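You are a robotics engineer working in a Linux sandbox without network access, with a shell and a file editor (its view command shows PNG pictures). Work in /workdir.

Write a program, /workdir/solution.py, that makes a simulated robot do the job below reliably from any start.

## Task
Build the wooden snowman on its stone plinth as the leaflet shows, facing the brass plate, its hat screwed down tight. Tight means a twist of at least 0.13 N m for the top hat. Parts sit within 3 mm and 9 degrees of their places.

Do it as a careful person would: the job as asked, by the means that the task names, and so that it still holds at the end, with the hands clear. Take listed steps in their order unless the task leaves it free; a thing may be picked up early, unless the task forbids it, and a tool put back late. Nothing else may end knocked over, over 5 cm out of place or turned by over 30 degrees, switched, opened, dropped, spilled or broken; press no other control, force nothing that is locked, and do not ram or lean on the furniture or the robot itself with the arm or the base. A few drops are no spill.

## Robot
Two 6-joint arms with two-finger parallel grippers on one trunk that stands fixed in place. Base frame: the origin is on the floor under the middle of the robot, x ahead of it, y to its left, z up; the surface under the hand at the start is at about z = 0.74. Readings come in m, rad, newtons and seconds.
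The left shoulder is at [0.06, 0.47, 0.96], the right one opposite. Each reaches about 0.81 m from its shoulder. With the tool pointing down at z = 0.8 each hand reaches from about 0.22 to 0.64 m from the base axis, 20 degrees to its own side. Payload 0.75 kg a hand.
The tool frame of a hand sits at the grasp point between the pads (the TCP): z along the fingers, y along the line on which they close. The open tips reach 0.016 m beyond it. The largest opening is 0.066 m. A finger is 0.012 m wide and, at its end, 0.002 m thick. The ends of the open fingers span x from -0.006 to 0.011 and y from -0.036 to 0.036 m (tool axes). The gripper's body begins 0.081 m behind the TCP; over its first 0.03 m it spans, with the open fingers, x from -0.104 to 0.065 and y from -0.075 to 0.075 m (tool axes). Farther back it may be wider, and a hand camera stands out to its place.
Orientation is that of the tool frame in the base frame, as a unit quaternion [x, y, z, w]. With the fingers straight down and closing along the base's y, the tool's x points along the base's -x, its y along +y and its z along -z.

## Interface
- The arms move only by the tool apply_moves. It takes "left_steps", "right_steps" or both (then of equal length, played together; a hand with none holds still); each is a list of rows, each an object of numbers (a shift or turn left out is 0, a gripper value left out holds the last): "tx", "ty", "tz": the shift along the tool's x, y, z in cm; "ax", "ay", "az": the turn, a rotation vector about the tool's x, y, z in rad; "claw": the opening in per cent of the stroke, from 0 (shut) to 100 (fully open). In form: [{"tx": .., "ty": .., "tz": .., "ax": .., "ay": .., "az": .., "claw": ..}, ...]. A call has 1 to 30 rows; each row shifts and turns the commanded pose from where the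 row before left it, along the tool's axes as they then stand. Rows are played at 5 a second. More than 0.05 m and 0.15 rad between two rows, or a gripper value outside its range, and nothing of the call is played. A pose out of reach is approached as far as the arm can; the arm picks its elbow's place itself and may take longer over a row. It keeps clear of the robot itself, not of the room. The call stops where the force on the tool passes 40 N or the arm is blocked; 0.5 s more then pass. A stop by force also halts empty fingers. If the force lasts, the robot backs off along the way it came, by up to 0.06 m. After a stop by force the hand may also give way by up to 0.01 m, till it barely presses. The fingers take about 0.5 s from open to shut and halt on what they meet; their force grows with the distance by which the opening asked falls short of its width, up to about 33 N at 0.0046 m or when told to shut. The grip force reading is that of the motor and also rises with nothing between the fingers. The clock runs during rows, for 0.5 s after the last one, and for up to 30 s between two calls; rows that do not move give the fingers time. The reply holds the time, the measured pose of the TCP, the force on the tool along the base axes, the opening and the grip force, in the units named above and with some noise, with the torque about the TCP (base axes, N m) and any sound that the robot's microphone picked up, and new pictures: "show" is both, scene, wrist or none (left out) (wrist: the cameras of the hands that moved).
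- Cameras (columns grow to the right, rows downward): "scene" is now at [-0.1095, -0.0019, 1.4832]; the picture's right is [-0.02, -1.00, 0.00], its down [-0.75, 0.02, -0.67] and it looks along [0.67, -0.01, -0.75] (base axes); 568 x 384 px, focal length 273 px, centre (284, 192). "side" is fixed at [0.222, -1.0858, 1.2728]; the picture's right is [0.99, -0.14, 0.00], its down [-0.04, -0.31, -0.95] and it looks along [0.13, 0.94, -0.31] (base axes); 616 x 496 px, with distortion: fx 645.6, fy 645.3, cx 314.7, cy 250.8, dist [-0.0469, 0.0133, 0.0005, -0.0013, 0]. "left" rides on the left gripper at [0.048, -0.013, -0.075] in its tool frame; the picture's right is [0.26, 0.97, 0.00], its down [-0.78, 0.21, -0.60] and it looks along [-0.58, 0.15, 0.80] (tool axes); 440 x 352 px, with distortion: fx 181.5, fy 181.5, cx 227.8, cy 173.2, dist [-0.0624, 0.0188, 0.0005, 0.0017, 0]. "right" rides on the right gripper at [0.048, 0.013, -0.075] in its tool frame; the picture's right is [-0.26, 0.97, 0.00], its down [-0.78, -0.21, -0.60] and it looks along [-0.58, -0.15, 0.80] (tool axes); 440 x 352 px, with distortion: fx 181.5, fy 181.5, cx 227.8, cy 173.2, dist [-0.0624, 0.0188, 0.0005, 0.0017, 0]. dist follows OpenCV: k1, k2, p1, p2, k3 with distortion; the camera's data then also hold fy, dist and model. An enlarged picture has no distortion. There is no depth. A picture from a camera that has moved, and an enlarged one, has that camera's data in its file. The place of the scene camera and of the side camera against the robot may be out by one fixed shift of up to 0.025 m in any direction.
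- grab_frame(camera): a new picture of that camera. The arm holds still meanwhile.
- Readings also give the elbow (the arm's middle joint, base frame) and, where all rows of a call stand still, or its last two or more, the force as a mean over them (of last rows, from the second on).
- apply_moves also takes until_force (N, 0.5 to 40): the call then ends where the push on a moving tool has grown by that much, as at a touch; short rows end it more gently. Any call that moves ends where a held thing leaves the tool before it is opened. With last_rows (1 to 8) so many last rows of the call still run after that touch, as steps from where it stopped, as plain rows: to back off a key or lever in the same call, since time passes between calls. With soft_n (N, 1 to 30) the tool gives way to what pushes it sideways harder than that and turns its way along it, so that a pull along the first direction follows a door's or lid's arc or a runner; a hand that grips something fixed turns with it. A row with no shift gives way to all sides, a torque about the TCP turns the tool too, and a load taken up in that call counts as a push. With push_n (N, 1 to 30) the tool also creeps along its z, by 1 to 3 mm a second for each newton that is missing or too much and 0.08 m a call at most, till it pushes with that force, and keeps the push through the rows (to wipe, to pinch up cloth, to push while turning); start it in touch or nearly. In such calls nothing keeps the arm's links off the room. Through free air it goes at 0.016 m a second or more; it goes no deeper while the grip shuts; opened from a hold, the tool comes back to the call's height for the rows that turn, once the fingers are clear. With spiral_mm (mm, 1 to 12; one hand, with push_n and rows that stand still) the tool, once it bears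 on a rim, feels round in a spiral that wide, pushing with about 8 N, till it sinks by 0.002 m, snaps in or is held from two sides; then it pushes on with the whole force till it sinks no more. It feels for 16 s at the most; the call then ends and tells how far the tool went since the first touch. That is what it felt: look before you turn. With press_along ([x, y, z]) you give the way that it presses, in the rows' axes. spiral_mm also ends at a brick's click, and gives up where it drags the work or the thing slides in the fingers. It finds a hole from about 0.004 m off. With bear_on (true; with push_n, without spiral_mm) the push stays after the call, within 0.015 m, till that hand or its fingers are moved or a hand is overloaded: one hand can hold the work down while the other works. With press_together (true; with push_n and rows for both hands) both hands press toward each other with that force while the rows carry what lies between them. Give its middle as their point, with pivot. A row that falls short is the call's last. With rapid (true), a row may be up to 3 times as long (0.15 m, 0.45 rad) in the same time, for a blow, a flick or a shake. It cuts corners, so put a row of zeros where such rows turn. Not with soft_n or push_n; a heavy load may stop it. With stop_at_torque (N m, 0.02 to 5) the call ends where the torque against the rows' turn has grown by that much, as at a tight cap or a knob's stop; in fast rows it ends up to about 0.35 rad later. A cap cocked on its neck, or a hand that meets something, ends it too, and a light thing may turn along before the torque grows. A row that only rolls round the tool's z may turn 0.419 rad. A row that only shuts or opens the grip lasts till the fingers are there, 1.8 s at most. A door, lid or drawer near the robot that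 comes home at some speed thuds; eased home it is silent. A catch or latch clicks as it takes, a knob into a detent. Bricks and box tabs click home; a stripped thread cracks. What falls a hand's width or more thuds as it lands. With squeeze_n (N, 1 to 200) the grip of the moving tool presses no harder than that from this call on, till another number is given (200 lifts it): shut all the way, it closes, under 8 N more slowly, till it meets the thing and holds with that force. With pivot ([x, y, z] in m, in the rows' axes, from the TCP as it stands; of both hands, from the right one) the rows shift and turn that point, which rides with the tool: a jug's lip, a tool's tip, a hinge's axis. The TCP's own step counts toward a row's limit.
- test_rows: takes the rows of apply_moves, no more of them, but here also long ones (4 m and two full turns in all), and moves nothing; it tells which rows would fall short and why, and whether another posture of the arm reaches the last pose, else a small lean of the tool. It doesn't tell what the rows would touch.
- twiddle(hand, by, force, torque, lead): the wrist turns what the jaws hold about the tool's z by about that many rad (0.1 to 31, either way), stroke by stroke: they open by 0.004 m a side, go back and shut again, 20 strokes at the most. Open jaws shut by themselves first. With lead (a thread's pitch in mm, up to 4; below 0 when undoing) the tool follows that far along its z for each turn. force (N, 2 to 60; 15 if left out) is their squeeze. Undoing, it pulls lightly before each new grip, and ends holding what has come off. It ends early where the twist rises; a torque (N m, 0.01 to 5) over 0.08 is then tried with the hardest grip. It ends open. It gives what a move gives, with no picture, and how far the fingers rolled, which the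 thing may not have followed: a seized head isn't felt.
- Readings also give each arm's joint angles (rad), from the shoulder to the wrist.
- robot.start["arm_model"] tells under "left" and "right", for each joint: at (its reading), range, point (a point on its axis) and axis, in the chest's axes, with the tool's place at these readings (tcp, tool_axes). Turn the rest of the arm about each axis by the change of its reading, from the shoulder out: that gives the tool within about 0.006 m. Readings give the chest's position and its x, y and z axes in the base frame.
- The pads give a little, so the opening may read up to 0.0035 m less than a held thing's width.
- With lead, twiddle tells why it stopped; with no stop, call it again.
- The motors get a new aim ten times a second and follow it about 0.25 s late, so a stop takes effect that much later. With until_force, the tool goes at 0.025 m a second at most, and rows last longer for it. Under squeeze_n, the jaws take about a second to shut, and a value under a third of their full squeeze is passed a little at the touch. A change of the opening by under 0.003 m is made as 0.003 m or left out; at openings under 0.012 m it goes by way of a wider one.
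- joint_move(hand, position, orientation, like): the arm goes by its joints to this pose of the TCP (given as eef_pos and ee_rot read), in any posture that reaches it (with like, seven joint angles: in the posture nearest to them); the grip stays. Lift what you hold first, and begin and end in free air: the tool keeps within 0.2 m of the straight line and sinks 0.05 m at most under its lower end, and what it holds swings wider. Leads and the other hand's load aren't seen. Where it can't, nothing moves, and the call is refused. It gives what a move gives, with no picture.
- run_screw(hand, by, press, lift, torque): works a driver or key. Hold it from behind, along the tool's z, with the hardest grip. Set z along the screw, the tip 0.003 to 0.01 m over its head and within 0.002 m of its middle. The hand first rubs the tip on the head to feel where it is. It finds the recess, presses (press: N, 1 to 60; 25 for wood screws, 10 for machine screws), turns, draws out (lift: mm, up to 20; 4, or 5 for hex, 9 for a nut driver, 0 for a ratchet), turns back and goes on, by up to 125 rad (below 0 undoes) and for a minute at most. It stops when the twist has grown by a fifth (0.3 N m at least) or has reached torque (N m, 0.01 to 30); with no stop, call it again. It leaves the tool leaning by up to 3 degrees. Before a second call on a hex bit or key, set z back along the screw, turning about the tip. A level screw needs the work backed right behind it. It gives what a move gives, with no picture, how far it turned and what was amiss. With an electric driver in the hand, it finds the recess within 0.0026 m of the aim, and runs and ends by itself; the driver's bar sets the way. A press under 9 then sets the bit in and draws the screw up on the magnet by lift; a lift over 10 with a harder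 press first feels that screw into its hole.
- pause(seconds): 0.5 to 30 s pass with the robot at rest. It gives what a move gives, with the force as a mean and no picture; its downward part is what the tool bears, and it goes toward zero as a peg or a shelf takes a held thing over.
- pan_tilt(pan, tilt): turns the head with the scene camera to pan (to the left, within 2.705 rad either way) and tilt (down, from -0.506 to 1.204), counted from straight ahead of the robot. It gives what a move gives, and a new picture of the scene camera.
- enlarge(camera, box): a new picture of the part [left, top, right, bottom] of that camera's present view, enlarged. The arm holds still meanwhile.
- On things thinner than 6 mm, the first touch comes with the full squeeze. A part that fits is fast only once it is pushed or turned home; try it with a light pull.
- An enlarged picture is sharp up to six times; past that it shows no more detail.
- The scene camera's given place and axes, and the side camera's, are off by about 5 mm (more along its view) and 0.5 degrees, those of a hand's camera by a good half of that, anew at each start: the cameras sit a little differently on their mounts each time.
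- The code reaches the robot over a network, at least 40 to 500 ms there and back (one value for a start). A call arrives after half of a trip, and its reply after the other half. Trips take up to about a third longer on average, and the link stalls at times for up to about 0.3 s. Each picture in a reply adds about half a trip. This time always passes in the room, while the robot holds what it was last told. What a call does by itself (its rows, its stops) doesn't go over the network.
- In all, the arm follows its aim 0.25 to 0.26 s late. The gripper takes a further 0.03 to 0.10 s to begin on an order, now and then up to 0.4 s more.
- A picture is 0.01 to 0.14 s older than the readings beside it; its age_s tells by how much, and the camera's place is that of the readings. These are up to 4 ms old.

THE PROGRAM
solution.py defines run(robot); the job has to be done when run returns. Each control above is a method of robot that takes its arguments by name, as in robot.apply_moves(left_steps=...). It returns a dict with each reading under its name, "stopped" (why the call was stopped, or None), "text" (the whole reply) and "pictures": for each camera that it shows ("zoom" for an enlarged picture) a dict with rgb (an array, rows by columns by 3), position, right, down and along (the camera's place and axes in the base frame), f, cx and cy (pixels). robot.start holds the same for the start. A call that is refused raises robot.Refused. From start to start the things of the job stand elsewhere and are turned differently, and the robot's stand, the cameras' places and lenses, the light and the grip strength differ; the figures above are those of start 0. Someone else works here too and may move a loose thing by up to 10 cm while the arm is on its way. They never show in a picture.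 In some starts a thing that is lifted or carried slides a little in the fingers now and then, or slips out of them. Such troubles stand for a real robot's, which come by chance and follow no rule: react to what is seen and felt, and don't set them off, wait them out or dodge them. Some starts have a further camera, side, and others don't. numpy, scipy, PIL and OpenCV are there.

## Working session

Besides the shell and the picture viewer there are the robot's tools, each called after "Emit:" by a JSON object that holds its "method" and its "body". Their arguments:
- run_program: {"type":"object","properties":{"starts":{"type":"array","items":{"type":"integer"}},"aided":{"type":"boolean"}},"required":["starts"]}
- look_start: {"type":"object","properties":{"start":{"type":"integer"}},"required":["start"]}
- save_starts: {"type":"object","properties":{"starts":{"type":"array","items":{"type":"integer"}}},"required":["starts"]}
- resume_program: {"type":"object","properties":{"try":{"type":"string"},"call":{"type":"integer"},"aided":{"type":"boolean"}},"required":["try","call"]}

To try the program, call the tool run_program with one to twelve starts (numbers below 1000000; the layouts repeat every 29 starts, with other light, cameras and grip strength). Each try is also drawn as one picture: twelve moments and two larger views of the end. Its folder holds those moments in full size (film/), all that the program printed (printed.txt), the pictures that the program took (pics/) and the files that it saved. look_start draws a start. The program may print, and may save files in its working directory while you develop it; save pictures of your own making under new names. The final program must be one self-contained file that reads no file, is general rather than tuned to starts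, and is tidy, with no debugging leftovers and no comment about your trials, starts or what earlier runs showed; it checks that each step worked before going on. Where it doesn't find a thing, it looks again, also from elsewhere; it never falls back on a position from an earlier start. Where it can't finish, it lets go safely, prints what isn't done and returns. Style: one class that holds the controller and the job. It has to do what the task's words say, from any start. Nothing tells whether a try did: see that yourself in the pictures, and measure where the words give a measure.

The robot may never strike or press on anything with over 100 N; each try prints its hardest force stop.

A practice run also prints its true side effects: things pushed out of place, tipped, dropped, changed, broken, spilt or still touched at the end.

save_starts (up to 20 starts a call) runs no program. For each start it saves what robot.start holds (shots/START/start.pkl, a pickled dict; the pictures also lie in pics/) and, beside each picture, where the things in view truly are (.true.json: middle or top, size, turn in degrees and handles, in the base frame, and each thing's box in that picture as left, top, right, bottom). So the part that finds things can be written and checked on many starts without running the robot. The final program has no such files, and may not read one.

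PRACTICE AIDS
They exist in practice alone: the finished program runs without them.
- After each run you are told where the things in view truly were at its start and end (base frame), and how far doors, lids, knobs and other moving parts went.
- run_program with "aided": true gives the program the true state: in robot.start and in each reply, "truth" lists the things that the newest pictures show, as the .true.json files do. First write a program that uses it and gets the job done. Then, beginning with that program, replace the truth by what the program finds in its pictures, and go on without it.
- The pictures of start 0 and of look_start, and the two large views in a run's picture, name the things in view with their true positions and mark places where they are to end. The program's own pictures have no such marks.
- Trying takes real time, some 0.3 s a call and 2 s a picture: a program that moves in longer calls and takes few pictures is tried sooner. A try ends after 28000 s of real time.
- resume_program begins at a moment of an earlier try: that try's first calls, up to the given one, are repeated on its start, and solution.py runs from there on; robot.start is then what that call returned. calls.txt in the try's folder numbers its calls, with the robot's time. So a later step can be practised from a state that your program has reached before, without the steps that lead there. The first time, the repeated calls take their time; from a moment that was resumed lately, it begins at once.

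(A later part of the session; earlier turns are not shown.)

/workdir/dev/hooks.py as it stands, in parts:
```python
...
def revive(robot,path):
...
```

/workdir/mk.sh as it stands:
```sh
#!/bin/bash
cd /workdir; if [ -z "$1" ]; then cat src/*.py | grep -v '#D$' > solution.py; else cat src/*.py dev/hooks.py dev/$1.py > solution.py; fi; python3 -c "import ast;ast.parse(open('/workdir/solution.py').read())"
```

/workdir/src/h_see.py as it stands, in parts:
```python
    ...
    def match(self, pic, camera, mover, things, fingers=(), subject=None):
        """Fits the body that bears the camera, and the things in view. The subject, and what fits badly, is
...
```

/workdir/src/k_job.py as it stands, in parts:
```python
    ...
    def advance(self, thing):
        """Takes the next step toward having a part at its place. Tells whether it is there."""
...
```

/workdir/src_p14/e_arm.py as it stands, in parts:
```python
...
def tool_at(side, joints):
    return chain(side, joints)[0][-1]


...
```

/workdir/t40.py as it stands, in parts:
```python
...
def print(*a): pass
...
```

```bash
cd /workdir && cat runs/039_start40/log.txt | awk '/===== nose/{p=1} /===== left/{exit} p' | awk '/^PLACE/{q=1} q' | cut -c1-200 | head -60
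```

```text
PLACE 0 23 0.19041416443420947
   joints off [ -5  11 -27 -37  -6  44] rows 17 lags [[5, -4, 3, 5, 2, 0], [0, 1, 1, 0, 1, -4]]
  [91 c234] plinth:63/1.00 nose:40/0.93 [ 0.01 -0.02  0.03 -0.1  -0.02  0.  ]
   joints off [-10  15 -32 -32   0  44] rows 6 lags [[5, -7, 3, 5, 2, -3], [3, 1, 4, 3, 1, -4]]
  [92 c236] plinth:67/0.96 largeb:15/1.00 button:53/0.85 scarf:22/0.86 head:60/0.85 nose:40/0.88 [ 0.19  0.01 -0.04  0.4  -1.52 -0.22]
   joints off [ -5   4 -29 -26  -4  36] rows 1 lags [[5, -7, 6, 8, 3, -3], [4, -1, 4, 3, 1, -7]]
  [93 c238] plinth:74/0.93 button:56/0.79 scarf:31/0.77 head:93/0.92 nose:60/0.93 [-0.11 -0.07 -0.17 -0.28  0.46  0.71]
steer 14.0 [-0.2   0.28 -0.56 -6.21  6.31 10.32] [0. 0.] 0.3
   joints off [ -2   1 -22 -17   4  24] rows 2 lags [[6, -7, 9, 11, 2, -3], [4, -1, 4, 3, 1, -10]]
  [94 c240] plinth:70/0.91 button:58/0.78 scarf:28/0.82 head:92/0.90 nose:58/0.90 [-0.03 -0.03 -0.09 -0.06 -0.18 -0.03]
steer 13.0 [-0.1   0.45 -0.9  -6.63  6.53 11.9 ] [0. 0.] 0.3
   joints off [ -3   1 -20 -19   0  29] rows 2 lags [[7, -7, 12, 14, 2, -3], [4, -1, 4, 3, 1, -13]]
  [95 c242] plinth:75/0.89 button:56/0.84 scarf:31/0.81 head:93/0.92 nose:58/0.93 [ 0.    0.   -0.02  0.1   0.06  0.09]
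steer 12.5 [-0.3   0.22 -0.56 -5.08  5.14 11.16] [0. 0.] 0.4
   joints off [ -1  -1 -15 -18  -1  27] rows 1 lags [[7, -7, 15, 17, 2, -3], [4, -1, 4, 3, 1, -16]]
  [96 c244] plinth:71/0.97 button:57/0.86 scarf:31/0.81 head:89/0.91 nose:57/0.89 [-0.02 -0.02 -0.01 -0.14  0.01  0.01]
steer 12.0 [-0.41  0.19 -0.42 -4.24  3.98 11.54] [0. 0.] 0.3
   joints off [ -4   0 -11 -16   3  23] rows 1 lags [[8, -7, 18, 20, 1, -3], [4, -1, 4, 3, 1, -19]]
  [97 c246] plinth:70/0.94 button:60/0.88 scarf:34/0.79 head:96/0.88 nose:58/0.88 [-0.    0.01  0.01  0.04  0.09  0.09]
steer 12.0 [-0.4   0.17 -0.4  -2.5   3.13 11.3 ] [0. 0.] 0.3
   joints off [ -2   0  -7 -11  -2  16] rows 1 lags [[9, -7, 20, 23, 1, -3], [4, -1, 4, 3, 2, -22]]
  [98 c248] plinth:69/0.97 button:58/0.81 scarf:36/0.75 head:95/0.87 nose:60/0.87 [-0.01 -0.01 -0.01 -0.08  0.12  0.02]
steer 12.0 [-0.24  0.01 -0.04 -1.32  1.36 11.26] [0. 0.] 0.3
  [99 c250] plinth:66/0.95 button:60/0.83 scarf:37/0.76 head:101/0.93 nose:53/0.91 [ 0.02 -0.   -0.01  0.01 -0.18  0.01]
steer 8.5 [ 0.42  1.45  0.18 -5.37  0.96  9.6 ] [0. 0.] 0.2
  [100 c252] plinth:68/0.94 button:66/0.92 scarf:37/0.76 head:111/0.91 nose:53/0.87 [-0.   -0.    0.03 -0.04  0.09 -0.04]
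steer 6.8 [ 0.12  0.14 -0.36 -4.28  0.3   9.72] [0. 0.] 0.8
  [101 c254] plinth:66/0.94 button:66/0.86 scarf:26/0.81 head:81/0.83 nose:52/0.87 [ 0.02  0.   -0.01  0.08 -0.16 -0.13]
MEND []
   joints off [ -4   5  -4 -28   3  18] rows 2 lags [[9, -7, 21, 23, 0, -3], [5, -2, 4, 6, 2, -25]]
  [102 c256] plinth:63/0.94 button:63/0.84 scarf:32/0.75 head:100/0.93 nose:57/0.91 [ 0.    0.01  0.01  0.03 -0.03  0.05]
steer 14.0 [-0.33  0.52  0.48  1.16 -3.17 13.89] [0. 0.] 0.6
   joints off [ -2   4  -7 -18   2  23] rows 1 lags [[9, -7, 23, 26, 0, -3], [5, -4, 4, 6, 2, -28]]
  [103 c258] plinth:68/0.96 button:61/0.87 scarf:33/0.73 head:101/0.96 nose:59/0.85 [0.01 0.   0.03 0.1  0.06 0.02]
steer 13.0 [-0.61  0.07 -0.02 -0.78 -1.05 13.01] [0. 0.] 0.7
   joints off [-3  2 -2 -1 -3  7] rows 1 lags [[9, -7, 24, 27, 0, -3], [5, -4, 4, 6, 2, -30]]
  [104 c260] plinth:66/0.92 button:70/0.89 scarf:36/0.69 head:116/0.92 nose:62/0.84 [-0.    0.   -0.02 -0.01 -0.08 -0.03]
steer 12.5 [-0.23 -0.43 -0.05  0.95 -0.72 10.27] [0. 0.] 0.8
   joints off [  2   2 -21 -26  -1   6] rows 1 lags [[8, -7, 24, 27, 0, -3], [5, -5, 4, 9, 2, -32]]
  [105 c262] plinth:73/0.93 button:63/0.86 scarf:31/0.84 head:81/0.73 nose:54/0.81 [-0.01 -0.   -0.02  0.03  0.09  0.03]
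steer 12.0 [ 0.85  1.25 -0.03 -6.52  4.04 13.22] [0. 0.] 0.8
   joints off [-1  1 -6  2 -2  0] rows 1 lags [[8, -7, 26, 26, 1, -3], [6, -5, 4, 9, 2, -32]]
      refind nose 22.1 22.1 [ 0.05 -0.    0.15  0.11  0.18] False
  [106 c264] plinth:74/0.99 button:66/0.88 scarf:37/0.73 head:95/0.91 nose:56/0.91 [-0.01  0.02  0.08  0.09  0.   -0.  ]
steer 12.0 [ 0.13 -0.1  -0.17 -0.96  1.86 10.23] [0. 0.] 0.7
   joints off [-1  0 -5 -8 -1  6] rows 1 lags [[9, -7, 27, 29, 1, -3], [6, -5, 4, 9, 2, -33]]
  [107 c266] plinth:67/0.97 button:55/0.82 scarf:35/0.74 head:94/0.90 nose:57/0.84 [ 0.01  0.02  0.03  0.05 -0.14 -0.09]
steer 12.0 [-0.03  0.42  0.05 -1.11  0.99 12.05] [0. 0.] 0.5
      refind nose 21.1 21.7 [ 0.15 -0.18  0.56  0.37  0.19] False
  [108 c268] plinth:63/0.98 button:65/0.85 scarf:38/0.76 head:112/0.88 nose:54/0.85 [-0.02 -0.01  0.05 -0.06  0.32  0.06]
steer 9.2 [ 0.09  0.83 -0.16 -3.77 -1.25  9.15] [0. 0.] 0.1
  [109 c270] plinth:62/0.95 button:62/0.89 scarf:38/0.71 head:106/0.90 nose:53/0.87 [ 0.02 -0.   -0.01 -0.07 -0.29 -0.04]
steer 6.3 [-1.48 -1.11 -0.47 -2.67 -3.83  9.84] [0. 0.] 1.0
  [110 c272] plinth:59/0.97 button:64/0.91 scarf:26/0.77 head:88/0.84 nose:49/0.90 [ 0.    0.   -0.05  0.05  0.02 -0.1 ]
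MEND []
   joints off [ -2  11 -26 -22   0   4] rows 2 lags [[9, -7, 27, 29, 1, -3], [6, -8, 7, 12, 2, -35]]
  [111 c274] plinth:68/0.96 button:57/0.75 scarf:30/0.77 head:93/0.89 nose:62/0.76 [ 0.01 -0.01  0.01 -0.05  0.09  0.11]
steer 14.0 [ 0.95  0.91 -0.09 -5.53  1.87 11.89] [1.05 0.34] 1.0
   joints off [-2  7 -2  2 -1 30] rows 1 lags [[9, -7, 28, 28, 1, -6], [7, -10, 7, 12, 2, -35]]
  [112 c276] plinth:62/0.94 button:70/0.84 scarf:35/0.71 head:113/0.94 nose:66/0.79 [ 0.04  0.01 -0.06  0.04 -0.45 -0.06]
```

```bash
cd /workdir && cat runs/039_start40/log.txt | awk '/===== nose/{p=1} /^PLACE/{if(p)exit} p' | cut -c1-200; sed -n '214,238p' runs/039_start40/calls.txt | cut -c1-200; grep -c . runs/039_start40/printed.txt; ls runs/039_start40 | head -30
```

```text
===== nose c 213 t 
   joints off [-2  0 -2 -2  3 -3] rows 24 lags [[0, -1, 0, -1, 1, -1], [1, -2, -1, -1, 4, 0]]
   joints off [-1  0  4 -1 -6 -1] rows 19 lags [[0, 0, 0, 0, 0, 0], [0, 0, -1, 0, 2, 0]]
  [85 c218] block:146/0.94 plinth:35/0.91 nose:27/1.00 leftar:27/0.85 righta:26/0.62 earmuf:44/0.80 hat:36/0.97 tree:41/0.98 broom:62/0.95 [ 0.   -0.   -0.   -0.14 -0.04 -0.17]
inspect nose [-0.05 -0.05 -0.01  0.05 -0.01  0.41] 2.1962132896715425
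PLAN nose 3.815837251393452 right 80.00000000000001 0.012400000000000001
   joints off [ 1  5  1  5  4 -6] rows 34 lags [[0, -1, 0, -1, -1, 0], [0, 0, -1, 0, 2, 2]]
  [86 c222] block:110/0.95 plinth:70/0.79 largeb:9/1.00 button:25/0.96 head:14/0.93 nose:25/0.80 [-0.36 -0.21 -0.04 -2.03  3.15 -1.33]
approach [-0.21  0.19  0.32  1.79 -0.61 -0.67]
   joints off [-3  2 -2 -5  7 -2] rows 4 lags [[1, -2, 0, 1, -1, 0], [0, 0, -1, 0, 0, 2]]
  [87 c224] block:80/0.99 plinth:70/0.74 button:20/0.90 nose:27/0.74 [ 0.05 -0.11 -0.25 -1.14 -0.27  0.18]
   joints off [ 2 -3  5  5  1  0] rows 3 lags [[1, -1, 0, -1, -1, 0], [0, 0, -2, 0, 0, 2]]
  [88 c226] block:92/0.98 plinth:71/0.68 button:21/1.00 nose:30/1.00 [ 0.05  0.01  0.01  0.01 -0.22  0.18]
take off 1 [-0.08 -0.16  0.01] [0.64 1.   0.14]
width 0.012 0.012400000000000001
      refind nose 32.1 34.8 [-1.21  1.39  0.08 -0.05 -0.31] True
  [89 c229] block:128/0.95 plinth:91/0.85 nose:51/0.92 [ 0.02  0.01  0.01  0.13 -0.22  0.24]
draw 0.004 [-2.87  0.48 -0.21 -0.02  0.15  5.1 ] [ 0.   -0.23 -0.    0.09  0.   -0.07]
   joints off [-13  -2 -24 -32  -9  42] rows 6 lags [[4, -1, 3, 2, 2, 0], [0, 1, -2, 0, 0, -1]]
  [90 c232] block:42/1.00 nose:97/0.88 [-0.12 -0.05 -0.   -0.28  0.37 -0.06]
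in hand [-2.78  0.27 -0.13 -0.29 -0.08 -0.43] 0.0112
214 385.8 s apply_moves
215 386.7 s joint_move
216 388.0 s apply_moves
217 393.0 s apply_moves
218 393.1 s enlarge
219 396.2 s apply_moves
220 403.1 s apply_moves
221 405.0 s apply_moves
222 405.2 s enlarge
223 407.3 s apply_moves
224 407.4 s enlarge
225 409.3 s apply_moves
226 409.5 s enlarge
227 412.3 s apply_moves
228 413.7 s apply_moves
229 413.9 s enlarge
230 415.3 s apply_moves
231 417.6 s apply_moves
232 417.8 s enlarge
233 422.8 s apply_moves
234 423.0 s enlarge
235 425.6 s apply_moves
236 425.8 s enlarge
237 427.4 s apply_moves
238 427.6 s enlarge
0
calls.txt
film
film.png
log.txt
ov
pics
printed.txt
solution.py
st
state_buttoned_ball_c138.pkl
state_earmuffs_c589.pkl
state_hat_c795.pkl
state_head_c213.pkl
state_large_ball_c99.pkl
state_left_arm_c506.pkl
state_nose_c458.pkl
state_prep_c33.pkl
state_right_arm_c550.pkl
state_scarf_c178.pkl
state_trouble_c1153.pkl
state_trouble_c1171.pkl
state_trouble_c1196.pkl
state_trouble_c1220.pkl
state_trouble_c1244.pkl
state_trouble_c1268.pkl
state_trouble_c284.pkl
state_trouble_c373.pkl
state_trouble_c395.pkl
state_trouble_c440.pkl
state_trouble_c992.pkl
```

```bash
cd /workdir && cat src/e_arm.py; python3 - <<'EOF'
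import re,glob,numpy as np
for f in sorted(glob.glob('runs/03[689]_*/log.txt')):
    out=[];cur='';prev=0
    for l in open(f):
        if l.startswith('====='): cur=l.split()[1]
        m=re.match(r'  \[\d+ c(\d+)',l)
        if m: c=m.group(1)
        m=re.match(r'   joints off \[(.*?)\] rows (\d+)',l)
        if m:
            v=np.array(m.group(1).split(),float); a=np.abs(v).max()
            if a>22 and prev<=22: out.append(f'{cur}@{c}r{m.group(2)}:{v.astype(int).tolist()}')
            prev=a
    print(f[5:16],len(out),' '.join(out[:6]))
EOF
```

```text
# ---------------------------------------------------------------- the arms

SIDES = {'left': 1, 'right': -1}
LIMITS = np.array([(-3.05, 3.05), (-1.81, 1.22), (.04, 3.1), (-3.05, 3.05), (.1, 2.19), (-3.05, 3.05)])
MARGINS = np.array([.1, .04, .1, .15, .15, .15])
UPPER_ARM, FOREARM, HAND = np.array([.05955, 0, .3]), .3, .19974
TRUNK = [solid(cuboid((-300, 185), (-600, 600), (0, 850))), solid(cuboid((-300, 0), (-300, 300), (0, 1600))),
         solid(cuboid((-40, 150), (380, 560), (0, 1000))), solid(cuboid((-40, 150), (-560, -380), (0, 1000)))]


def shoulder(side):
    return np.array([.06, .47 * side, .96])


def within(joints, margin=0.0):
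    return ((joints > LIMITS[:, 0] + margin) & (joints < LIMITS[:, 1] - margin)).all(-1)


def chain(side, joints):
    """The frames after each joint, the last one at the tool, and the joints' axes."""
    axes = np.array([-side * Z, Y, Y, -side * X, Y, -side * X])
    links = [shoulder(side), 0 * X, UPPER_ARM, FOREARM * X, 0 * X, 0 * X]
    frames = [np.eye(4)]
    for link, axis, angle in zip(links, axes, joints - np.array([0, 0, np.pi / 2, 0, 0, 0])):
        frames.append(frames[-1] @ pose(axis * angle, link))
    frames = np.array(frames[1:] + [frames[-1] @ pose(Y * np.pi / 2, HAND * X)])
    return frames, np.einsum('nij,nj->ni', frames[:6, :3, :3], axes)


def tool_at(side, joints):
    return chain(side, joints)[0][-1]


def joint_rates(side, joints, frame):
    """The twist of a frame that rides on the hand for each joint's turn: 6 x joints."""
    frames, axes = chain(side, joints)
    return np.hstack([axes @ frame[:3, :3], np.cross(axes, frame[:3, 3] - frames[:6, :3, 3]) @ frame[:3, :3]]).T


def joints_for(side, tools):
    """The joints for one or many tool poses, elbow up and wrist bent; nan where out of reach."""
    wrist = tools[..., :3, 3] - HAND * tools[..., :3, 2] - shoulder(side)
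    out, up, upper = np.hypot(wrist[..., 0], wrist[..., 1]), wrist[..., 2], np.linalg.norm(UPPER_ARM)
    waist, span = np.arctan2(wrist[..., 1], wrist[..., 0]), np.hypot(out, up)
    with np.errstate(invalid='ignore'):
        rise = np.arctan2(up, out) + np.arccos((upper ** 2 + span ** 2 - FOREARM ** 2) / (2 * upper * span))
    lean = np.arctan2(UPPER_ARM[2], UPPER_ARM[0]) - rise
    dip = np.arctan2(upper * np.sin(rise) - up, out - upper * np.cos(rise))
    across = np.stack([-np.sin(waist), np.cos(waist), 0 * waist], -1)
    ahead = np.stack([np.cos(waist) * np.cos(dip), np.sin(waist) * np.cos(dip), -np.sin(dip)], -1)
    seen = np.stack([ahead, across, np.cross(ahead, across)], -2) @ tools[..., :3, :3]
    return np.stack([-side * waist, lean, dip + np.pi / 2 - lean,
                     -side * np.arctan2(seen[..., 1, 2], -seen[..., 2, 2]),
                     np.arccos(np.clip(seen[..., 0, 2], -1, 1)),
                     -side * np.arctan2(seen[..., 0, 1], -seen[..., 0, 0])], -1)


def sticking(side, joints):
    """How far each joint's aim must lead it to bear the arm's weight, and by how much more to move it."""
    frames, axes = chain(side, joints)
    places = np.array([frames[2, :3, 3], frames[3, :3, 3], carry(frames[6], -22 * MM * X)])
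    moments = np.cross(axes, places[:, None] - frames[:6, :3, 3])[..., 2] * (np.arange(6) <= [[1], [2], [5]])
    sag = (16.2, 31, 13.8) @ moments * (0, 1, .46, 2.5, 2.5, 2.5) * 1e-3
    return sag, np.array([2.8, 7.2, 4.9, 2.3, 4, 2.1]) * 1e-3 + (0, .5, .3, 0, 0, 0) * np.abs(sag)


def read_joints(reply, name):
    """An arm's joint angles from a reply, made finer by the reading of its tool's pose."""
    side, joints = SIDES[name], np.delete(reply[name + '_joint angles'], 2)
    tool, weights = tool_at(side, joints), np.repeat([.7, 4], 3)
    read = pose(Rotation.from_quat(reply[name + '_ee_rot']).as_matrix(), reply[name + '_eef_pos'])
    rates = joint_rates(side, joints, tool) * weights[:, None]
    return joints + np.linalg.solve(rates.T @ rates + np.eye(6), rates.T @ (twist(tool, read) * weights))Traceback (most recent call last):
  File "<stdin>", line 11, in <module>
NameError: name 'c' is not defined
```

```bash
cd /workdir && cat dev/e12.py; python3 - <<'EOF'
import re,glob,numpy as np
for f in sorted(glob.glob('runs/03[689]_*/log.txt')):
    out=[];cur='';prev=0;c=0
    for l in open(f):
        if l.startswith('====='): cur=l.split()[1]
        m=re.match(r'  \[\d+ c(\d+)',l)
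        if m: c=m.group(1)
        m=re.match(r'   joints off \[(.*?)\] rows (\d+)',l)
        if m:
            v=np.array(m.group(1).split(),float); a=np.abs(v).max()
            if a>22 and prev<=22: out.append(f'{cur}@{c}r{m.group(2)}:{v.astype(int).tolist()}')
            prev=a
    print(f[5:16],len(out),' '.join(out[:5]))
EOF
```

```text
def run(robot):
    b=revive(robot,'/workdir/runs/036_start41/state_earmuffs_c368.pkl')
    def truth(tag):
        r=b.robot.enlarge(camera='scene',box=[180,100,400,250]); T=r.get('truth') or []
        T=T['things'] if isinstance(T,dict) else T
        print('TRUTH',tag,[(t['name'][:9],t.get('centre'),t.get('yaw'),{k:v for k,v in t.items() if k not in('name','centre','yaw','size','box','top')}) for t in T if t['name'] in('top hat','stone plinth')])
    old=Dev.turn_hat
    def turn(s,arm,hat,start,a,c):
        t=old(s,arm,hat,start,a,c)
        if c>a: truth(f'{a:.2f}->{c:.2f} tw {t:.2f} F {np.round(s.robot.last.get(arm.name+"_force",[0]),0)}')
        return t
    Dev.turn_hat=turn
    try:
        b.mount('hat'); b.dump('hat'); truth('done')
        hat=b.things['hat']; arm,grip,sweep=b.choose_stroke(hat); b.approach(arm,hat,grip); b.shut_on(arm,hat,grip,FIRM); st=arm.hand.frame
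        print('idle',b.felt_twist(arm))
        A=[0,.05,.1,.2,.3,.5,.8,1.5,2.5]
        for a,c in zip(A,A[1:]):
            b.turn_hat(arm,hat,st,a,c); print('   felt',[round(-(b.note(b.robot.pause(seconds=.5)) and arm.torque),2) for _ in range(5)],b.robot.last[arm.name+'_gripper_force'])
        b.claw(arm,opening(grip.width)); print('open',b.felt_twist(arm))
        b.turn_hat(arm,hat,st,2.5,0); print('back',b.felt_twist(arm)); b.turn_hat(arm,hat,st,0,.3); print('fwd',b.felt_twist(arm))
        b.glide(arm, arm.hand.frame @ shift(-Z * STANDOFF)); b.look(arm,hat)
    except Exception: print(traceback.format_exc())
036_start30 1 @0r24:[-38, -2, -10, 31, 3, -24]
036_start36 6 @0r17:[-29, -14, 0, 25, -5, -24] head@216r33:[-5, -10, 23, 0, -8, -4] hat@768r2:[0, -12, 23, -1, -12, 6] hat@776r6:[-2, -12, 25, 1, -13, -5] hat@965r6:[1, -11, 39, -4, -26, 18]
036_start40 2 @0r20:[-26, -15, 6, 24, -4, -23] broom@764r1:[-2, 3, -18, 17, 3, -23]
036_start41 3 @0r22:[-26, -17, 7, 28, -5, -19] left@230r4:[-1, -1, -3, -24, -3, 20] left@241r5:[0, -1, 6, 23, -5, -21]
038_start30 2 @0r24:[-35, -7, -3, 30, -4, -23] scarf@175r32:[1, 13, -24, -3, 6, -2]
038_start32 1 @0r20:[-23, -16, 6, 26, -9, -16]
038_start40 1 @0r20:[-23, -11, 2, 24, 0, -17]
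038_start43 1 @0r22:[-29, -11, 2, 28, -4, -17]
039_start30 1 @0r24:[-35, -7, -2, 30, -4, -28]
039_start34 1 @0r17:[-23, -13, 2, 26, -4, -19]
039_start40 6 @0r20:[-23, -11, 2, 24, 0, -17] nose@229r6:[-13, -2, -24, -32, -9, 42] nose@254r2:[-4, 5, -4, -28, 3, 18] nose@260r1:[2, 2, -21, -26, -1, 6] nose@272r2:[-2, 11, -26, -22, 0, 4]
039_start43 1 @0r22:[-29, -11, 4, 28, -6, -22]
```

```bash
cd /workdir && cat > dev/e13.py <<'EOF'
def run(robot):
    b=revive(robot,'/workdir/runs/039_start40/state_head_c213.pkl')
    r0=b.robot.r; f=r0.apply_moves
    class W:
        def __getattr__(s,k):
            g=getattr(r0,k)
            def h(**kw):
                r=g(**kw)
                if k=='apply_moves': print('TEXT',len(kw.get('right_steps',kw.get('left_steps'))),' | '.join(l for l in r['text'].split('\n') if not l.startswith(('left_','chest','head','right_j','right_el','right_wr'))))
                return r
            return h
    b.robot.r=W()
    try:
        t=b.things['nose']; b.advance(t); a=b.arms[1]
        print('cmd',tool_at(-1,a.command)[:3,3]*1e3,'is',tool_at(-1,a.joints)[:3,3]*1e3)
        print(r0.test_rows(right_steps=[{'tz':0.01}])['text'])
    except Exception: print(traceback.format_exc())
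EOF
./mk.sh e13
```

```text
(no output)
```

Emit:
{"method": "resume_program", "body": {"try": "039_start40", "call": 213}}

```text
start 40: the program ran to its end; ended at 419 s after 22 calls; force stops 0; side effects: snow nose is still touched; picture: runs/040_start40/film.png
truly, at the start (base frame, m): stone plinth middle [0.429, 0.042, 0.834], turned -96.0 degrees; large snowball middle [0.445, 0.217, 0.766], turned 98.0 degrees; buttoned snowball middle [0.353, 0.224, 0.762], turned 76.0 degrees; snowman head middle [0.586, 0.227, 0.758], turned -113.0 degrees; scarf ring middle [0.464, 0.317, 0.744], turned -92.0 degrees; earmuff band middle [0.447, -0.157, 0.783], turned -81.0 degrees; carrot nose middle [0.312, -0.144, 0.788], turned -80.0 degrees; mitten arm middle [0.391, -0.131, 0.784], turned -81.0 degrees; mitten arm middle [0.402, -0.2, 0.784], turned -81.0 degrees; toy broom middle [0.492, -0.115, 0.806], turned -80.0 degrees; tall fir tree middle [0.506, -0.183, 0.798], turned -81.0 degrees; top hat middle [0.553, -0.013, 0.756], turned -111.0 degrees; trimmings block middle [0.421, -0.161, 0.771], turned -81.0 degrees
truly, at the end (base frame, m): stone plinth middle [0.429, 0.042, 0.834], turned -96.0 degrees; large snowball middle [0.442, 0.041, 0.798], turned 85.0 degrees; buttoned snowball middle [0.443, 0.04, 0.846], turned -95.0 degrees; snowman head middle [0.443, 0.04, 0.894], turned -95.0 degrees; scarf ring middle [0.443, 0.04, 0.872], turned -6.0 degrees; earmuff band middle [0.444, -0.157, 0.783], turned -81.0 degrees; carrot nose middle [0.292, -0.148, 0.791], turned -77.0 degrees; mitten arm middle [0.388, -0.13, 0.784], turned -81.0 degrees; mitten arm middle [0.4, -0.199, 0.784], turned -81.0 degrees; toy broom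 middle [0.489, -0.114, 0.806], turned -81.0 degrees; tall fir tree middle [0.503, -0.182, 0.798], turned -81.0 degrees; top hat middle [0.339, -0.34, 0.756], turned -6.0 degrees; trimmings block middle [0.419, -0.161, 0.771], turned -81.0 degrees
```

```bash
cd /workdir; grep -v '^  \[' runs/040_start40/log.txt | cut -c1-330 | tail -32
```

```text
TEXT 26 time: 384.4 | right_eef_pos: [0.3757, -0.4699, 1.1485] | right_ee_rot: [0.003, 0.99, 0.0, 0.139] | right_force: [0.2, -0.2, 0.0] | right_mean force: [-0.15, 0.17, 0.25] | right_grip_width: 0.0428 | right_gripper_force: 0.2 | left joints allow a turn about the tool's z of: [2.967, -2.967]
   joints off [-2 -1 -3  0  1 -2] rows 24 lags [[0, -1, 0, -1, 1, -1], [1, -2, -1, -1, 4, 0]]
TEXT 2 time: 386.6 | right_eef_pos: [0.3756, -0.4699, 1.1484] | right_ee_rot: [0.003, 0.99, 0.0, 0.139] | right_force: [2.9, -0.3, 3.5] | right_mean force: [1.89, 0.0, 2.2] | right_grip_width: 0.0658 | right_gripper_force: 0.3 | right joints allow a turn about the tool's z of: [2.967, -2.967]
TEXT 21 time: 391.6 | right_eef_pos: [0.3426, -0.1554, 0.9043] | right_ee_rot: [0.021, 0.987, -0.022, -0.157] | right_force: [-11.4, -12.2, 0.3] | right_mean force: [-12.18, -12.09, -0.73] | right_grip_width: 0.0658 | right_gripper_force: 0.0 | right joints allow a turn about the tool's z of: [2.269, -3.665]
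   joints off [-3  4 -1 -1 -1 -4] rows 19 lags [[1, -1, 0, 0, 0, 1], [0, 0, 0, 0, 0, 0]]
inspect nose [-0.04 -0.06 -0.    0.   -0.01  0.35] 2.1961947689137955
PLAN nose 3.8201068940806575 right 80.00000000000001 0.012400000000000001
TEXT 2 time: 394.9 | right_eef_pos: [0.3427, -0.1543, 0.9045] | right_ee_rot: [0.021, 0.987, -0.02, -0.158] | right_force: [-5.3, -5.0, 1.6] | right_mean force: [-6.38, -6.82, 1.26] | right_grip_width: 0.0267 | right_gripper_force: 0.2 | right joints allow a turn about the tool's z of: [2.269, -3.665]
TEXT 30 time: 401.9 | right_eef_pos: [0.3034, -0.171, 0.8656] | right_ee_rot: [0.844, 0.128, 0.022, -0.52] | right_force: [10.9, 4.5, -9.2] | right_grip_width: 0.0267 | right_gripper_force: 0.2 | right joints allow a turn about the tool's z of: [1.047, -4.887]
TEXT 7 time: 404.0 | right_eef_pos: [0.3072, -0.184, 0.8189] | right_ee_rot: [0.855, 0.019, 0.009, -0.519] | right_force: [-7.9, -2.3, 8.5] | right_grip_width: 0.0267 | right_gripper_force: 0.0 | right joints allow a turn about the tool's z of: [1.222, -4.887]
   joints off [ 3 -2  5  6  2 -5] rows 35 lags [[1, -1, 0, -1, -1, 1], [-1, 0, -1, 0, 0, 2]]
approach [-0.25  0.23  0.54  3.06  0.93  0.23]
TEXT 6 time: 406.2 | right_eef_pos: [0.31, -0.1609, 0.8048] | right_ee_rot: [0.855, 0.012, 0.007, -0.518] | right_force: [-7.5, -6.2, 8.3] | right_grip_width: 0.0267 | right_gripper_force: 0.1 | right joints allow a turn about the tool's z of: [1.222, -4.887]
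   joints off [-1  2  2 -2  5  2] rows 4 lags [[1, -1, 0, -1, -1, 1], [-1, 0, -2, 0, -1, 1]]
TEXT 5 time: 408.3 | right_eef_pos: [0.311, -0.1443, 0.7972] | right_ee_rot: [0.854, 0.015, 0.009, -0.52] | right_force: [-7.4, -6.5, 8.1] | right_grip_width: 0.0267 | right_gripper_force: 0.1 | right joints allow a turn about the tool's z of: [1.222, -4.887]
   joints off [ 1  0  1  2  6 -3] rows 3 lags [[1, -1, 0, -2, -1, 1], [-1, 0, -2, 0, -3, 2]]
TEXT 3 time: 409.9 | right_eef_pos: [0.3116, -0.1447, 0.7958] | right_ee_rot: [0.856, 0.012, 0.009, -0.517] | right_force: [-4.1, -1.6, -9.1] | right_grip_width: 0.0267 | right_gripper_force: 0.1 | right joints allow a turn about the tool's z of: [1.222, -4.887]
   joints off [ 2  1 -1  3 -3  1] rows 1 lags [[1, -1, 0, -2, -1, 1], [-1, 0, -2, -1, -2, 2]]
take off 2 [ 0.09 -0.12  0.05] [-0.12  0.12 -0.73]
TEXT 2 time: 412.9 | right_eef_pos: [0.3134, -0.1447, 0.797] | right_ee_rot: [0.856, 0.015, 0.011, -0.517] | right_force: [-1.5, -0.8, 0.2] | right_mean force: [-2.82, -0.58, -3.56] | right_grip_width: 0.0123 | right_gripper_force: 5.6 | right joints allow a turn about the tool's z of: [1.222, -4.887]
width 0.0123 0.012400000000000001
TEXT 4 time: 414.4 | right_eef_pos: [0.3085, -0.1452, 0.7972] | right_ee_rot: [0.855, 0.014, 0.011, -0.518] | right_force: [9.6, 4.6, -6.4] | right_grip_width: 0.0123 | right_gripper_force: 5.8 | right joints allow a turn about the tool's z of: [1.222, -4.712]
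      refind nose 17.3 22.0 [-1.21  0.74  0.08  0.01 -0.01] False
draw 0.004000000000000056 [-2.34 -0.48 -0.13 -0.    0.13  4.59] [-0.   -0.53 -0.01 -0.75 -0.    0.22]
TEXT 2 time: 416.0 | right_eef_pos: [0.3073, -0.1453, 0.7975] | right_ee_rot: [0.855, 0.016, 0.01, -0.518] | right_force: [1.9, 1.5, -3.2] | right_mean force: [4.31, 2.82, -3.82] | right_grip_width: 0.0115 | right_gripper_force: 27.1 | right joints allow a turn about the tool's z of: [1.222, -4.712]
TEXT 7 time: 418.1 | right_eef_pos: [0.2924, -0.1492, 0.7987] | right_ee_rot: [0.851, 0.028, 0.028, -0.524] | right_force: [10.9, 3.1, -4.0] | right_grip_width: 0.0115 | right_gripper_force: 27.1 | right joints allow a turn about the tool's z of: [1.396, -4.712]
   joints off [-5 -2 -5 -1  3  5] rows 5 lags [[2, -1, 2, -1, -1, 1], [-1, 0, -2, -1, -2, 0]]
in hand [-2.28 -0.99 -0.05 -0.93  0.25 -0.38] 0.0115
cmd [ 290.89 -145.89  809.43] is [ 292.44 -149.21  798.64]
every row is in reach
```

```bash
cd /workdir && cat runs/039_start40/log.txt | awk '/===== broom/{p=1} p' | grep -v -e '   joints' | cut -c1-150 | head -90
```

```text
===== broom c 795 t 
  [308 c800] block:116/0.96 plinth:121/0.85 largeb:15/0.87 leftar:52/0.90 tree:23/0.78 broom:24/0.75 [ 0.19  0.12 -0.   -0.07 -0.02  0.35]
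inspect broom [-0.09  0.17 -0.18 -0.    0.2  -0.14] 4.20412908541339
PLAN broom 2.4933652142626945 right 59.99999999999999 0.013000000000000001
  [309 c804] block:83/0.99 tree:80/0.93 broom:107/0.91 [-0.13  0.06 -0.11 -1.42 -0.66  1.51]
approach [-0.17  0.43  0.07  1.23  0.3  -2.45]
  [310 c806] block:81/0.90 tree:87/0.92 broom:125/0.95 [ 0.03 -0.44  0.26 -1.83  0.21  1.46]
  [311 c808] block:59/0.95 tree:102/0.90 broom:151/0.97 [ 0.09  0.13  0.02 -0.19 -0.05  0.42]
take off 1 [-0.2   0.03 -0.37] [ 0.71 -0.36  0.18]
width 0.0143 0.013000000000000001
      refind broom 117.5 117.5 [-0.5   0.09 -0.04 -0.03  0.09] False
  [312 c811] block:54/0.96 tree:104/0.87 broom:127/0.98 [ 0.05  0.02  0.02 -0.    0.05  0.19]
draw 0.004000000000000111 [-0.35 -0.04 -0.14 -0.    0.01  4.06] [ 0.   -0.01 -0.09 -0.03  0.16 -0.01]
      refind broom 108.2 113.1 [-0.56  0.1  -0.03  0.04  0.18] False
  [313 c813] block:48/0.94 tree:125/0.85 broom:134/0.96 [-0.    0.01 -0.01 -0.12  0.01 -0.06]
draw 0.008056862905246872 [-0.94  0.25  0.04 -0.    0.05  9.39] [ 0.   -0.01 -0.17 -0.08 -0.02 -0.  ]
  [314 c815] block:39/0.82 tree:129/0.84 broom:129/0.96 [-0.   -0.02  0.   -0.09 -0.01  0.01]
draw 0.013390232612176752 [-0.43  0.08 -0.05 -0.01  0.01 12.81] [ 0.01 -0.02 -0.33 -0.25 -0.06 -0.  ]
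  [315 c817] block:31/0.90 tree:117/0.82 broom:130/0.98 [-0.   -0.01 -0.   -0.   -0.06  0.03]
draw 0.015000000000000003 [ 0.09  0.43 -0.09  0.02  0.   15.  ] [ 0.   -0.01 -0.21  0.27  0.68 -0.03]
      refind broom 59.0 103.5 [-0.91 -0.09  0.15 -1.74  0.86] True
  [316 c820] block:11/1.00 tree:104/0.98 broom:144/0.95 [-0.01 -0.05  0.   -0.41  0.26 -0.23]
in hand [-2.74 -0.02 -0.01 -0.63 -4.16  1.54] 0.013
PLACE 0 2 0.5232096837186616
  [317 c823] plinth:26/1.00 largeb:9/0.78 button:97/0.95 scarf:38/0.29 head:57/0.91 nose:39/0.67 leftar:16/0.94 righta:71/0.86 earmuf:67/0.78 broom:12
  [318 c823] plinth:26/1.00 largeb:9/0.78 button:98/0.95 head:59/0.90 nose:40/0.70 leftar:16/0.94 righta:71/0.86 earmuf:67/0.76 broom:123/0.95 [ 0.01 
  [319 c825] plinth:27/0.96 largeb:39/0.87 button:106/1.00 scarf:46/0.39 leftar:62/0.90 righta:34/0.88 broom:123/0.94 [-0.03  0.05  0.    0.17  0.25 -
  [320 c825] plinth:27/0.96 largeb:38/0.84 button:107/1.00 leftar:61/0.90 righta:36/0.86 broom:123/0.94 [-0.03  0.05  0.    0.17  0.25 -0.53]
  [321 c826] plinth:27/0.93 largeb:37/1.00 button:107/0.97 scarf:44/0.43 leftar:68/0.90 righta:35/0.89 broom:123/0.94 [-0.02  0.02  0.03 -0.07  0.07 -
TIP None
  [322 c828] plinth:31/0.94 largeb:56/0.86 button:101/0.94 leftar:75/0.91 righta:14/1.00 broom:123/0.93 [-0.    0.02 -0.02  0.29 -0.02  0.04]
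steer 22.0 [ 0.02 -0.24 -0.15  0.15  0.12 21.66] [0. 0.] -95.9
  [323 c830] plinth:32/0.97 largeb:57/0.95 button:105/0.97 leftar:72/0.92 righta:12/1.00 broom:123/0.93 [ 0.   -0.02 -0.01 -0.29  0.11 -0.  ]
steer 21.0 [-0.16 -0.13 -0.3   0.99  0.37 20.97] [0. 0.] -95.8
  [324 c832] plinth:30/0.97 largeb:58/0.95 button:104/0.96 leftar:74/0.93 righta:12/1.00 broom:123/0.95 [ 0.01 -0.03  0.01 -0.46  0.   -0.05]
steer 20.5 [-0.15  0.15 -0.15 -0.31  0.16 21.16] [0. 0.] -95.8
  [325 c834] plinth:32/0.97 largeb:65/0.89 button:101/0.94 leftar:52/0.90 righta:10/1.00 broom:123/0.94 [ 0.02  0.02 -0.    0.17 -0.07 -0.03]
steer 18.4 [-0.07  0.13  0.25 -1.39  0.16 18.3 ] [0. 0.] -95.8
  [326 c836] plinth:30/1.00 largeb:64/0.88 button:105/0.92 leftar:50/0.92 righta:10/1.00 broom:123/0.94 [-0.01  0.01  0.    0.09  0.15 -0.04]
steer 15.5 [ 0.19  0.37 -0.01 -1.25  0.97 18.31] [0. 0.] -95.9
  [327 c838] plinth:28/0.96 largeb:41/0.98 button:113/0.97 scarf:37/0.54 leftar:67/0.90 righta:25/0.92 broom:123/0.94 [ 0.    0.   -0.01  0.02 -0.02  
TIP None
MEND [-0.65]
  [328 c840] plinth:29/0.93 largeb:56/0.95 button:109/0.94 scarf:10/1.00 leftar:78/0.95 righta:14/1.00 broom:123/0.93 [ 0.01 -0.01  0.01 -0.2  -0.03  
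steer 22.0 [ 0.15 -0.18 -0.04  1.99 -0.13 21.79] [-0.08 -0.64] -95.8
      refind broom 108.2 108.5 [-0.24  0.01 -0.01 -0.31  0.25] True
  [329 c842] plinth:30/0.93 largeb:66/0.95 button:105/0.96 leftar:67/0.91 righta:11/1.00 broom:125/0.94 [-0.    0.01 -0.02  0.29  0.1   0.05]
steer 21.0 [-0.41  0.16  0.14 -0.57 -0.98 20.69] [-0.08 -0.64] -95.8
  [330 c844] plinth:30/0.97 largeb:52/0.98 button:99/0.95 scarf:9/1.00 leftar:73/0.93 righta:14/1.00 broom:125/0.94 [-0.01 -0.    0.01 -0.09  0.05 -0.
steer 20.5 [ 0.07  0.46  0.11 -1.49  0.71 22.11] [-0.08 -0.64] -95.8
  [331 c846] plinth:32/0.97 largeb:68/0.97 button:105/0.94 leftar:61/0.93 righta:9/1.00 broom:125/0.94 [ 0.02  0.01 -0.01  0.18 -0.18  0.08]
steer 20.0 [-0.29 -0.42  0.15  1.13 -0.63 18.75] [-0.08 -0.64] -95.8
  [332 c848] plinth:29/0.93 largeb:49/0.92 button:102/0.98 leftar:69/0.93 righta:12/1.00 broom:125/0.94 [-0.01 -0.01  0.   -0.23  0.06 -0.11]
steer 20.0 [-0.06 -0.07 -0.01  0.23  0.16 21.21] [-0.08 -0.64] -95.8
  [333 c850] plinth:31/0.97 largeb:64/0.94 button:104/0.93 leftar:54/0.94 broom:127/0.94 [ 0.   -0.01  0.   -0.19 -0.01  0.01]
steer 18.4 [ 0.09  0.09 -0.17  0.35  0.34 18.47] [-0.08 -0.64] -95.8
      refind broom 101.2 106.1 [-0.77 -0.08  0.13 -1.38  0.04] True
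  [334 c852] plinth:31/1.00 largeb:62/0.95 button:109/0.93 leftar:58/0.93 righta:11/1.00 broom:118/0.94 [-0.01  0.   -0.    0.03  0.09 -0.07]
steer 15.7 [-0.32 -0.55  0.26  0.16  0.1  18.42] [-0.08 -0.64] -95.8
  [335 c854] plinth:28/0.93 largeb:41/1.00 button:109/0.98 scarf:32/0.56 leftar:67/0.93 righta:27/0.85 broom:115/0.94 [-0.01  0.01 -0.01  0.25  0.1   
TIP None
MEND [-0.65 -0.75]
  [336 c856] plinth:29/0.97 largeb:56/0.95 button:104/0.94 leftar:69/0.93 righta:13/1.00 broom:115/0.95 [ 0.02 -0.02  0.   -0.3  -0.19 -0.14]
steer 22.0 [ 0.   -0.07 -0.13 -1.55  0.82 21.74] [-0.19 -1.79] -95.8
  [337 c858] plinth:31/0.97 largeb:68/0.87 button:102/0.98 leftar:62/0.92 righta:12/1.00 broom:115/0.95 [-0.    0.04 -0.02  0.55  0.07  0.08]
steer 21.0 [-0.21  0.04 -0.12 -0.63  0.86 20.07] [-0.19 -1.79] -95.8
  [338 c860] plinth:30/1.00 largeb:67/0.93 button:104/0.94 leftar:56/0.95 righta:10/1.00 broom:116/0.95 [ 0.   -0.04  0.   -0.59 -0.   -0.09]
steer 20.5 [ 0.1  -0.   -0.   -0.02  0.54 19.25] [-0.19 -1.79] -95.8
      refind broom 102.5 102.7 [-0.58 -0.01  0.02 -0.99  0.13] False
  [339 c862] plinth:31/0.97 largeb:65/0.97 button:99/0.96 leftar:46/0.96 righta:9/1.00 broom:121/0.96 [-0.02 -0.    0.01 -0.01  0.12 -0.04]
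steer 16.4 [-0.09 -0.36  0.32 -0.01  0.68 18.47] [-0.19 -1.79] -95.8
  [340 c864] plinth:28/0.93 largeb:38/0.95 button:109/0.95 scarf:46/0.41 leftar:64/0.88 righta:45/0.84 broom:121/0.96 [ 0.01  0.   -0.01  0.12 -0.07  
TIP None
MEND [-0.65 -0.75 -0.82]
  [341 c866] plinth:28/0.96 largeb:52/0.90 button:106/0.94 leftar:73/0.92 righta:13/1.00 broom:121/0.96 [ 0.02 -0.01 -0.01 -0.25 -0.16  0.  ]
steer 22.0 [-0.08 -0.31 -0.03 -0.22 -0.5  21.11] [0.04 0.35] -95.8
  [342 c868] plinth:30/0.97 largeb:55/0.95 button:105/0.92 leftar:56/0.91 righta:10/1.00 broom:121/0.96 [-0.01  0.02  0.01  0.27  0.12 -0.  ]
steer 21.0 [-0.29 -0.14 -0.02  0.71 -0.24 19.53] [0.04 0.35] -95.8
  [343 c870] plinth:32/0.94 largeb:51/0.90 button:106/0.92 leftar:60/0.92 righta:10/1.00 broom:120/0.96 [-0.   -0.02 -0.   -0.36 -0.    0.03]
steer 20.5 [-0.04  0.06 -0.11  0.81  0.11 20.04] [0.04 0.35] -95.8
  [344 c872] plinth:30/0.93 largeb:48/0.88 button:107/0.97 leftar:61/0.90 righta:13/1.00 broom:119/0.96 [-0.01  0.01 -0.    0.13  0.12 -0.12]
steer 20.0 [-0.1   0.11 -0.2  -1.28  0.2  21.85] [0.04 0.35] -95.7
      refind broom 106.3 106.9 [-0.24  0.03 -0.05 -0.28  0.12] False
  [345 c874] plinth:29/0.93 largeb:57/0.82 button:105/0.91 leftar:49/0.94 righta:11/1.00 broom:118/0.95 [ 0.01  0.02 -0.01  0.3  -0.09  0.1 ]
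steer 20.0 [-0.15  0.1   0.16 -0.16 -0.11 19.24] [0.04 0.35] -95.8
  [346 c876] plinth:30/0.97 largeb:63/0.94 button:104/0.91 leftar:47/0.94 righta:10/1.00 broom:117/0.96 [ 0.01  0.   -0.01  0.03 -0.07  0.02]
steer 16.4 [ 0.23  0.25 -0.01 -0.41  0.87 18.89] [0.04 0.35] -95.7
  [347 c878] plinth:24/0.92 largeb:36/0.97 button:108/0.94 scarf:46/0.41 leftar:59/0.90 righta:47/0.89 broom:117/0.96 [ 0.   -0.   -0.01  0.02  0.04 -
TIP None
MEND [-0.65 -0.75 -0.82 -1.17]
```

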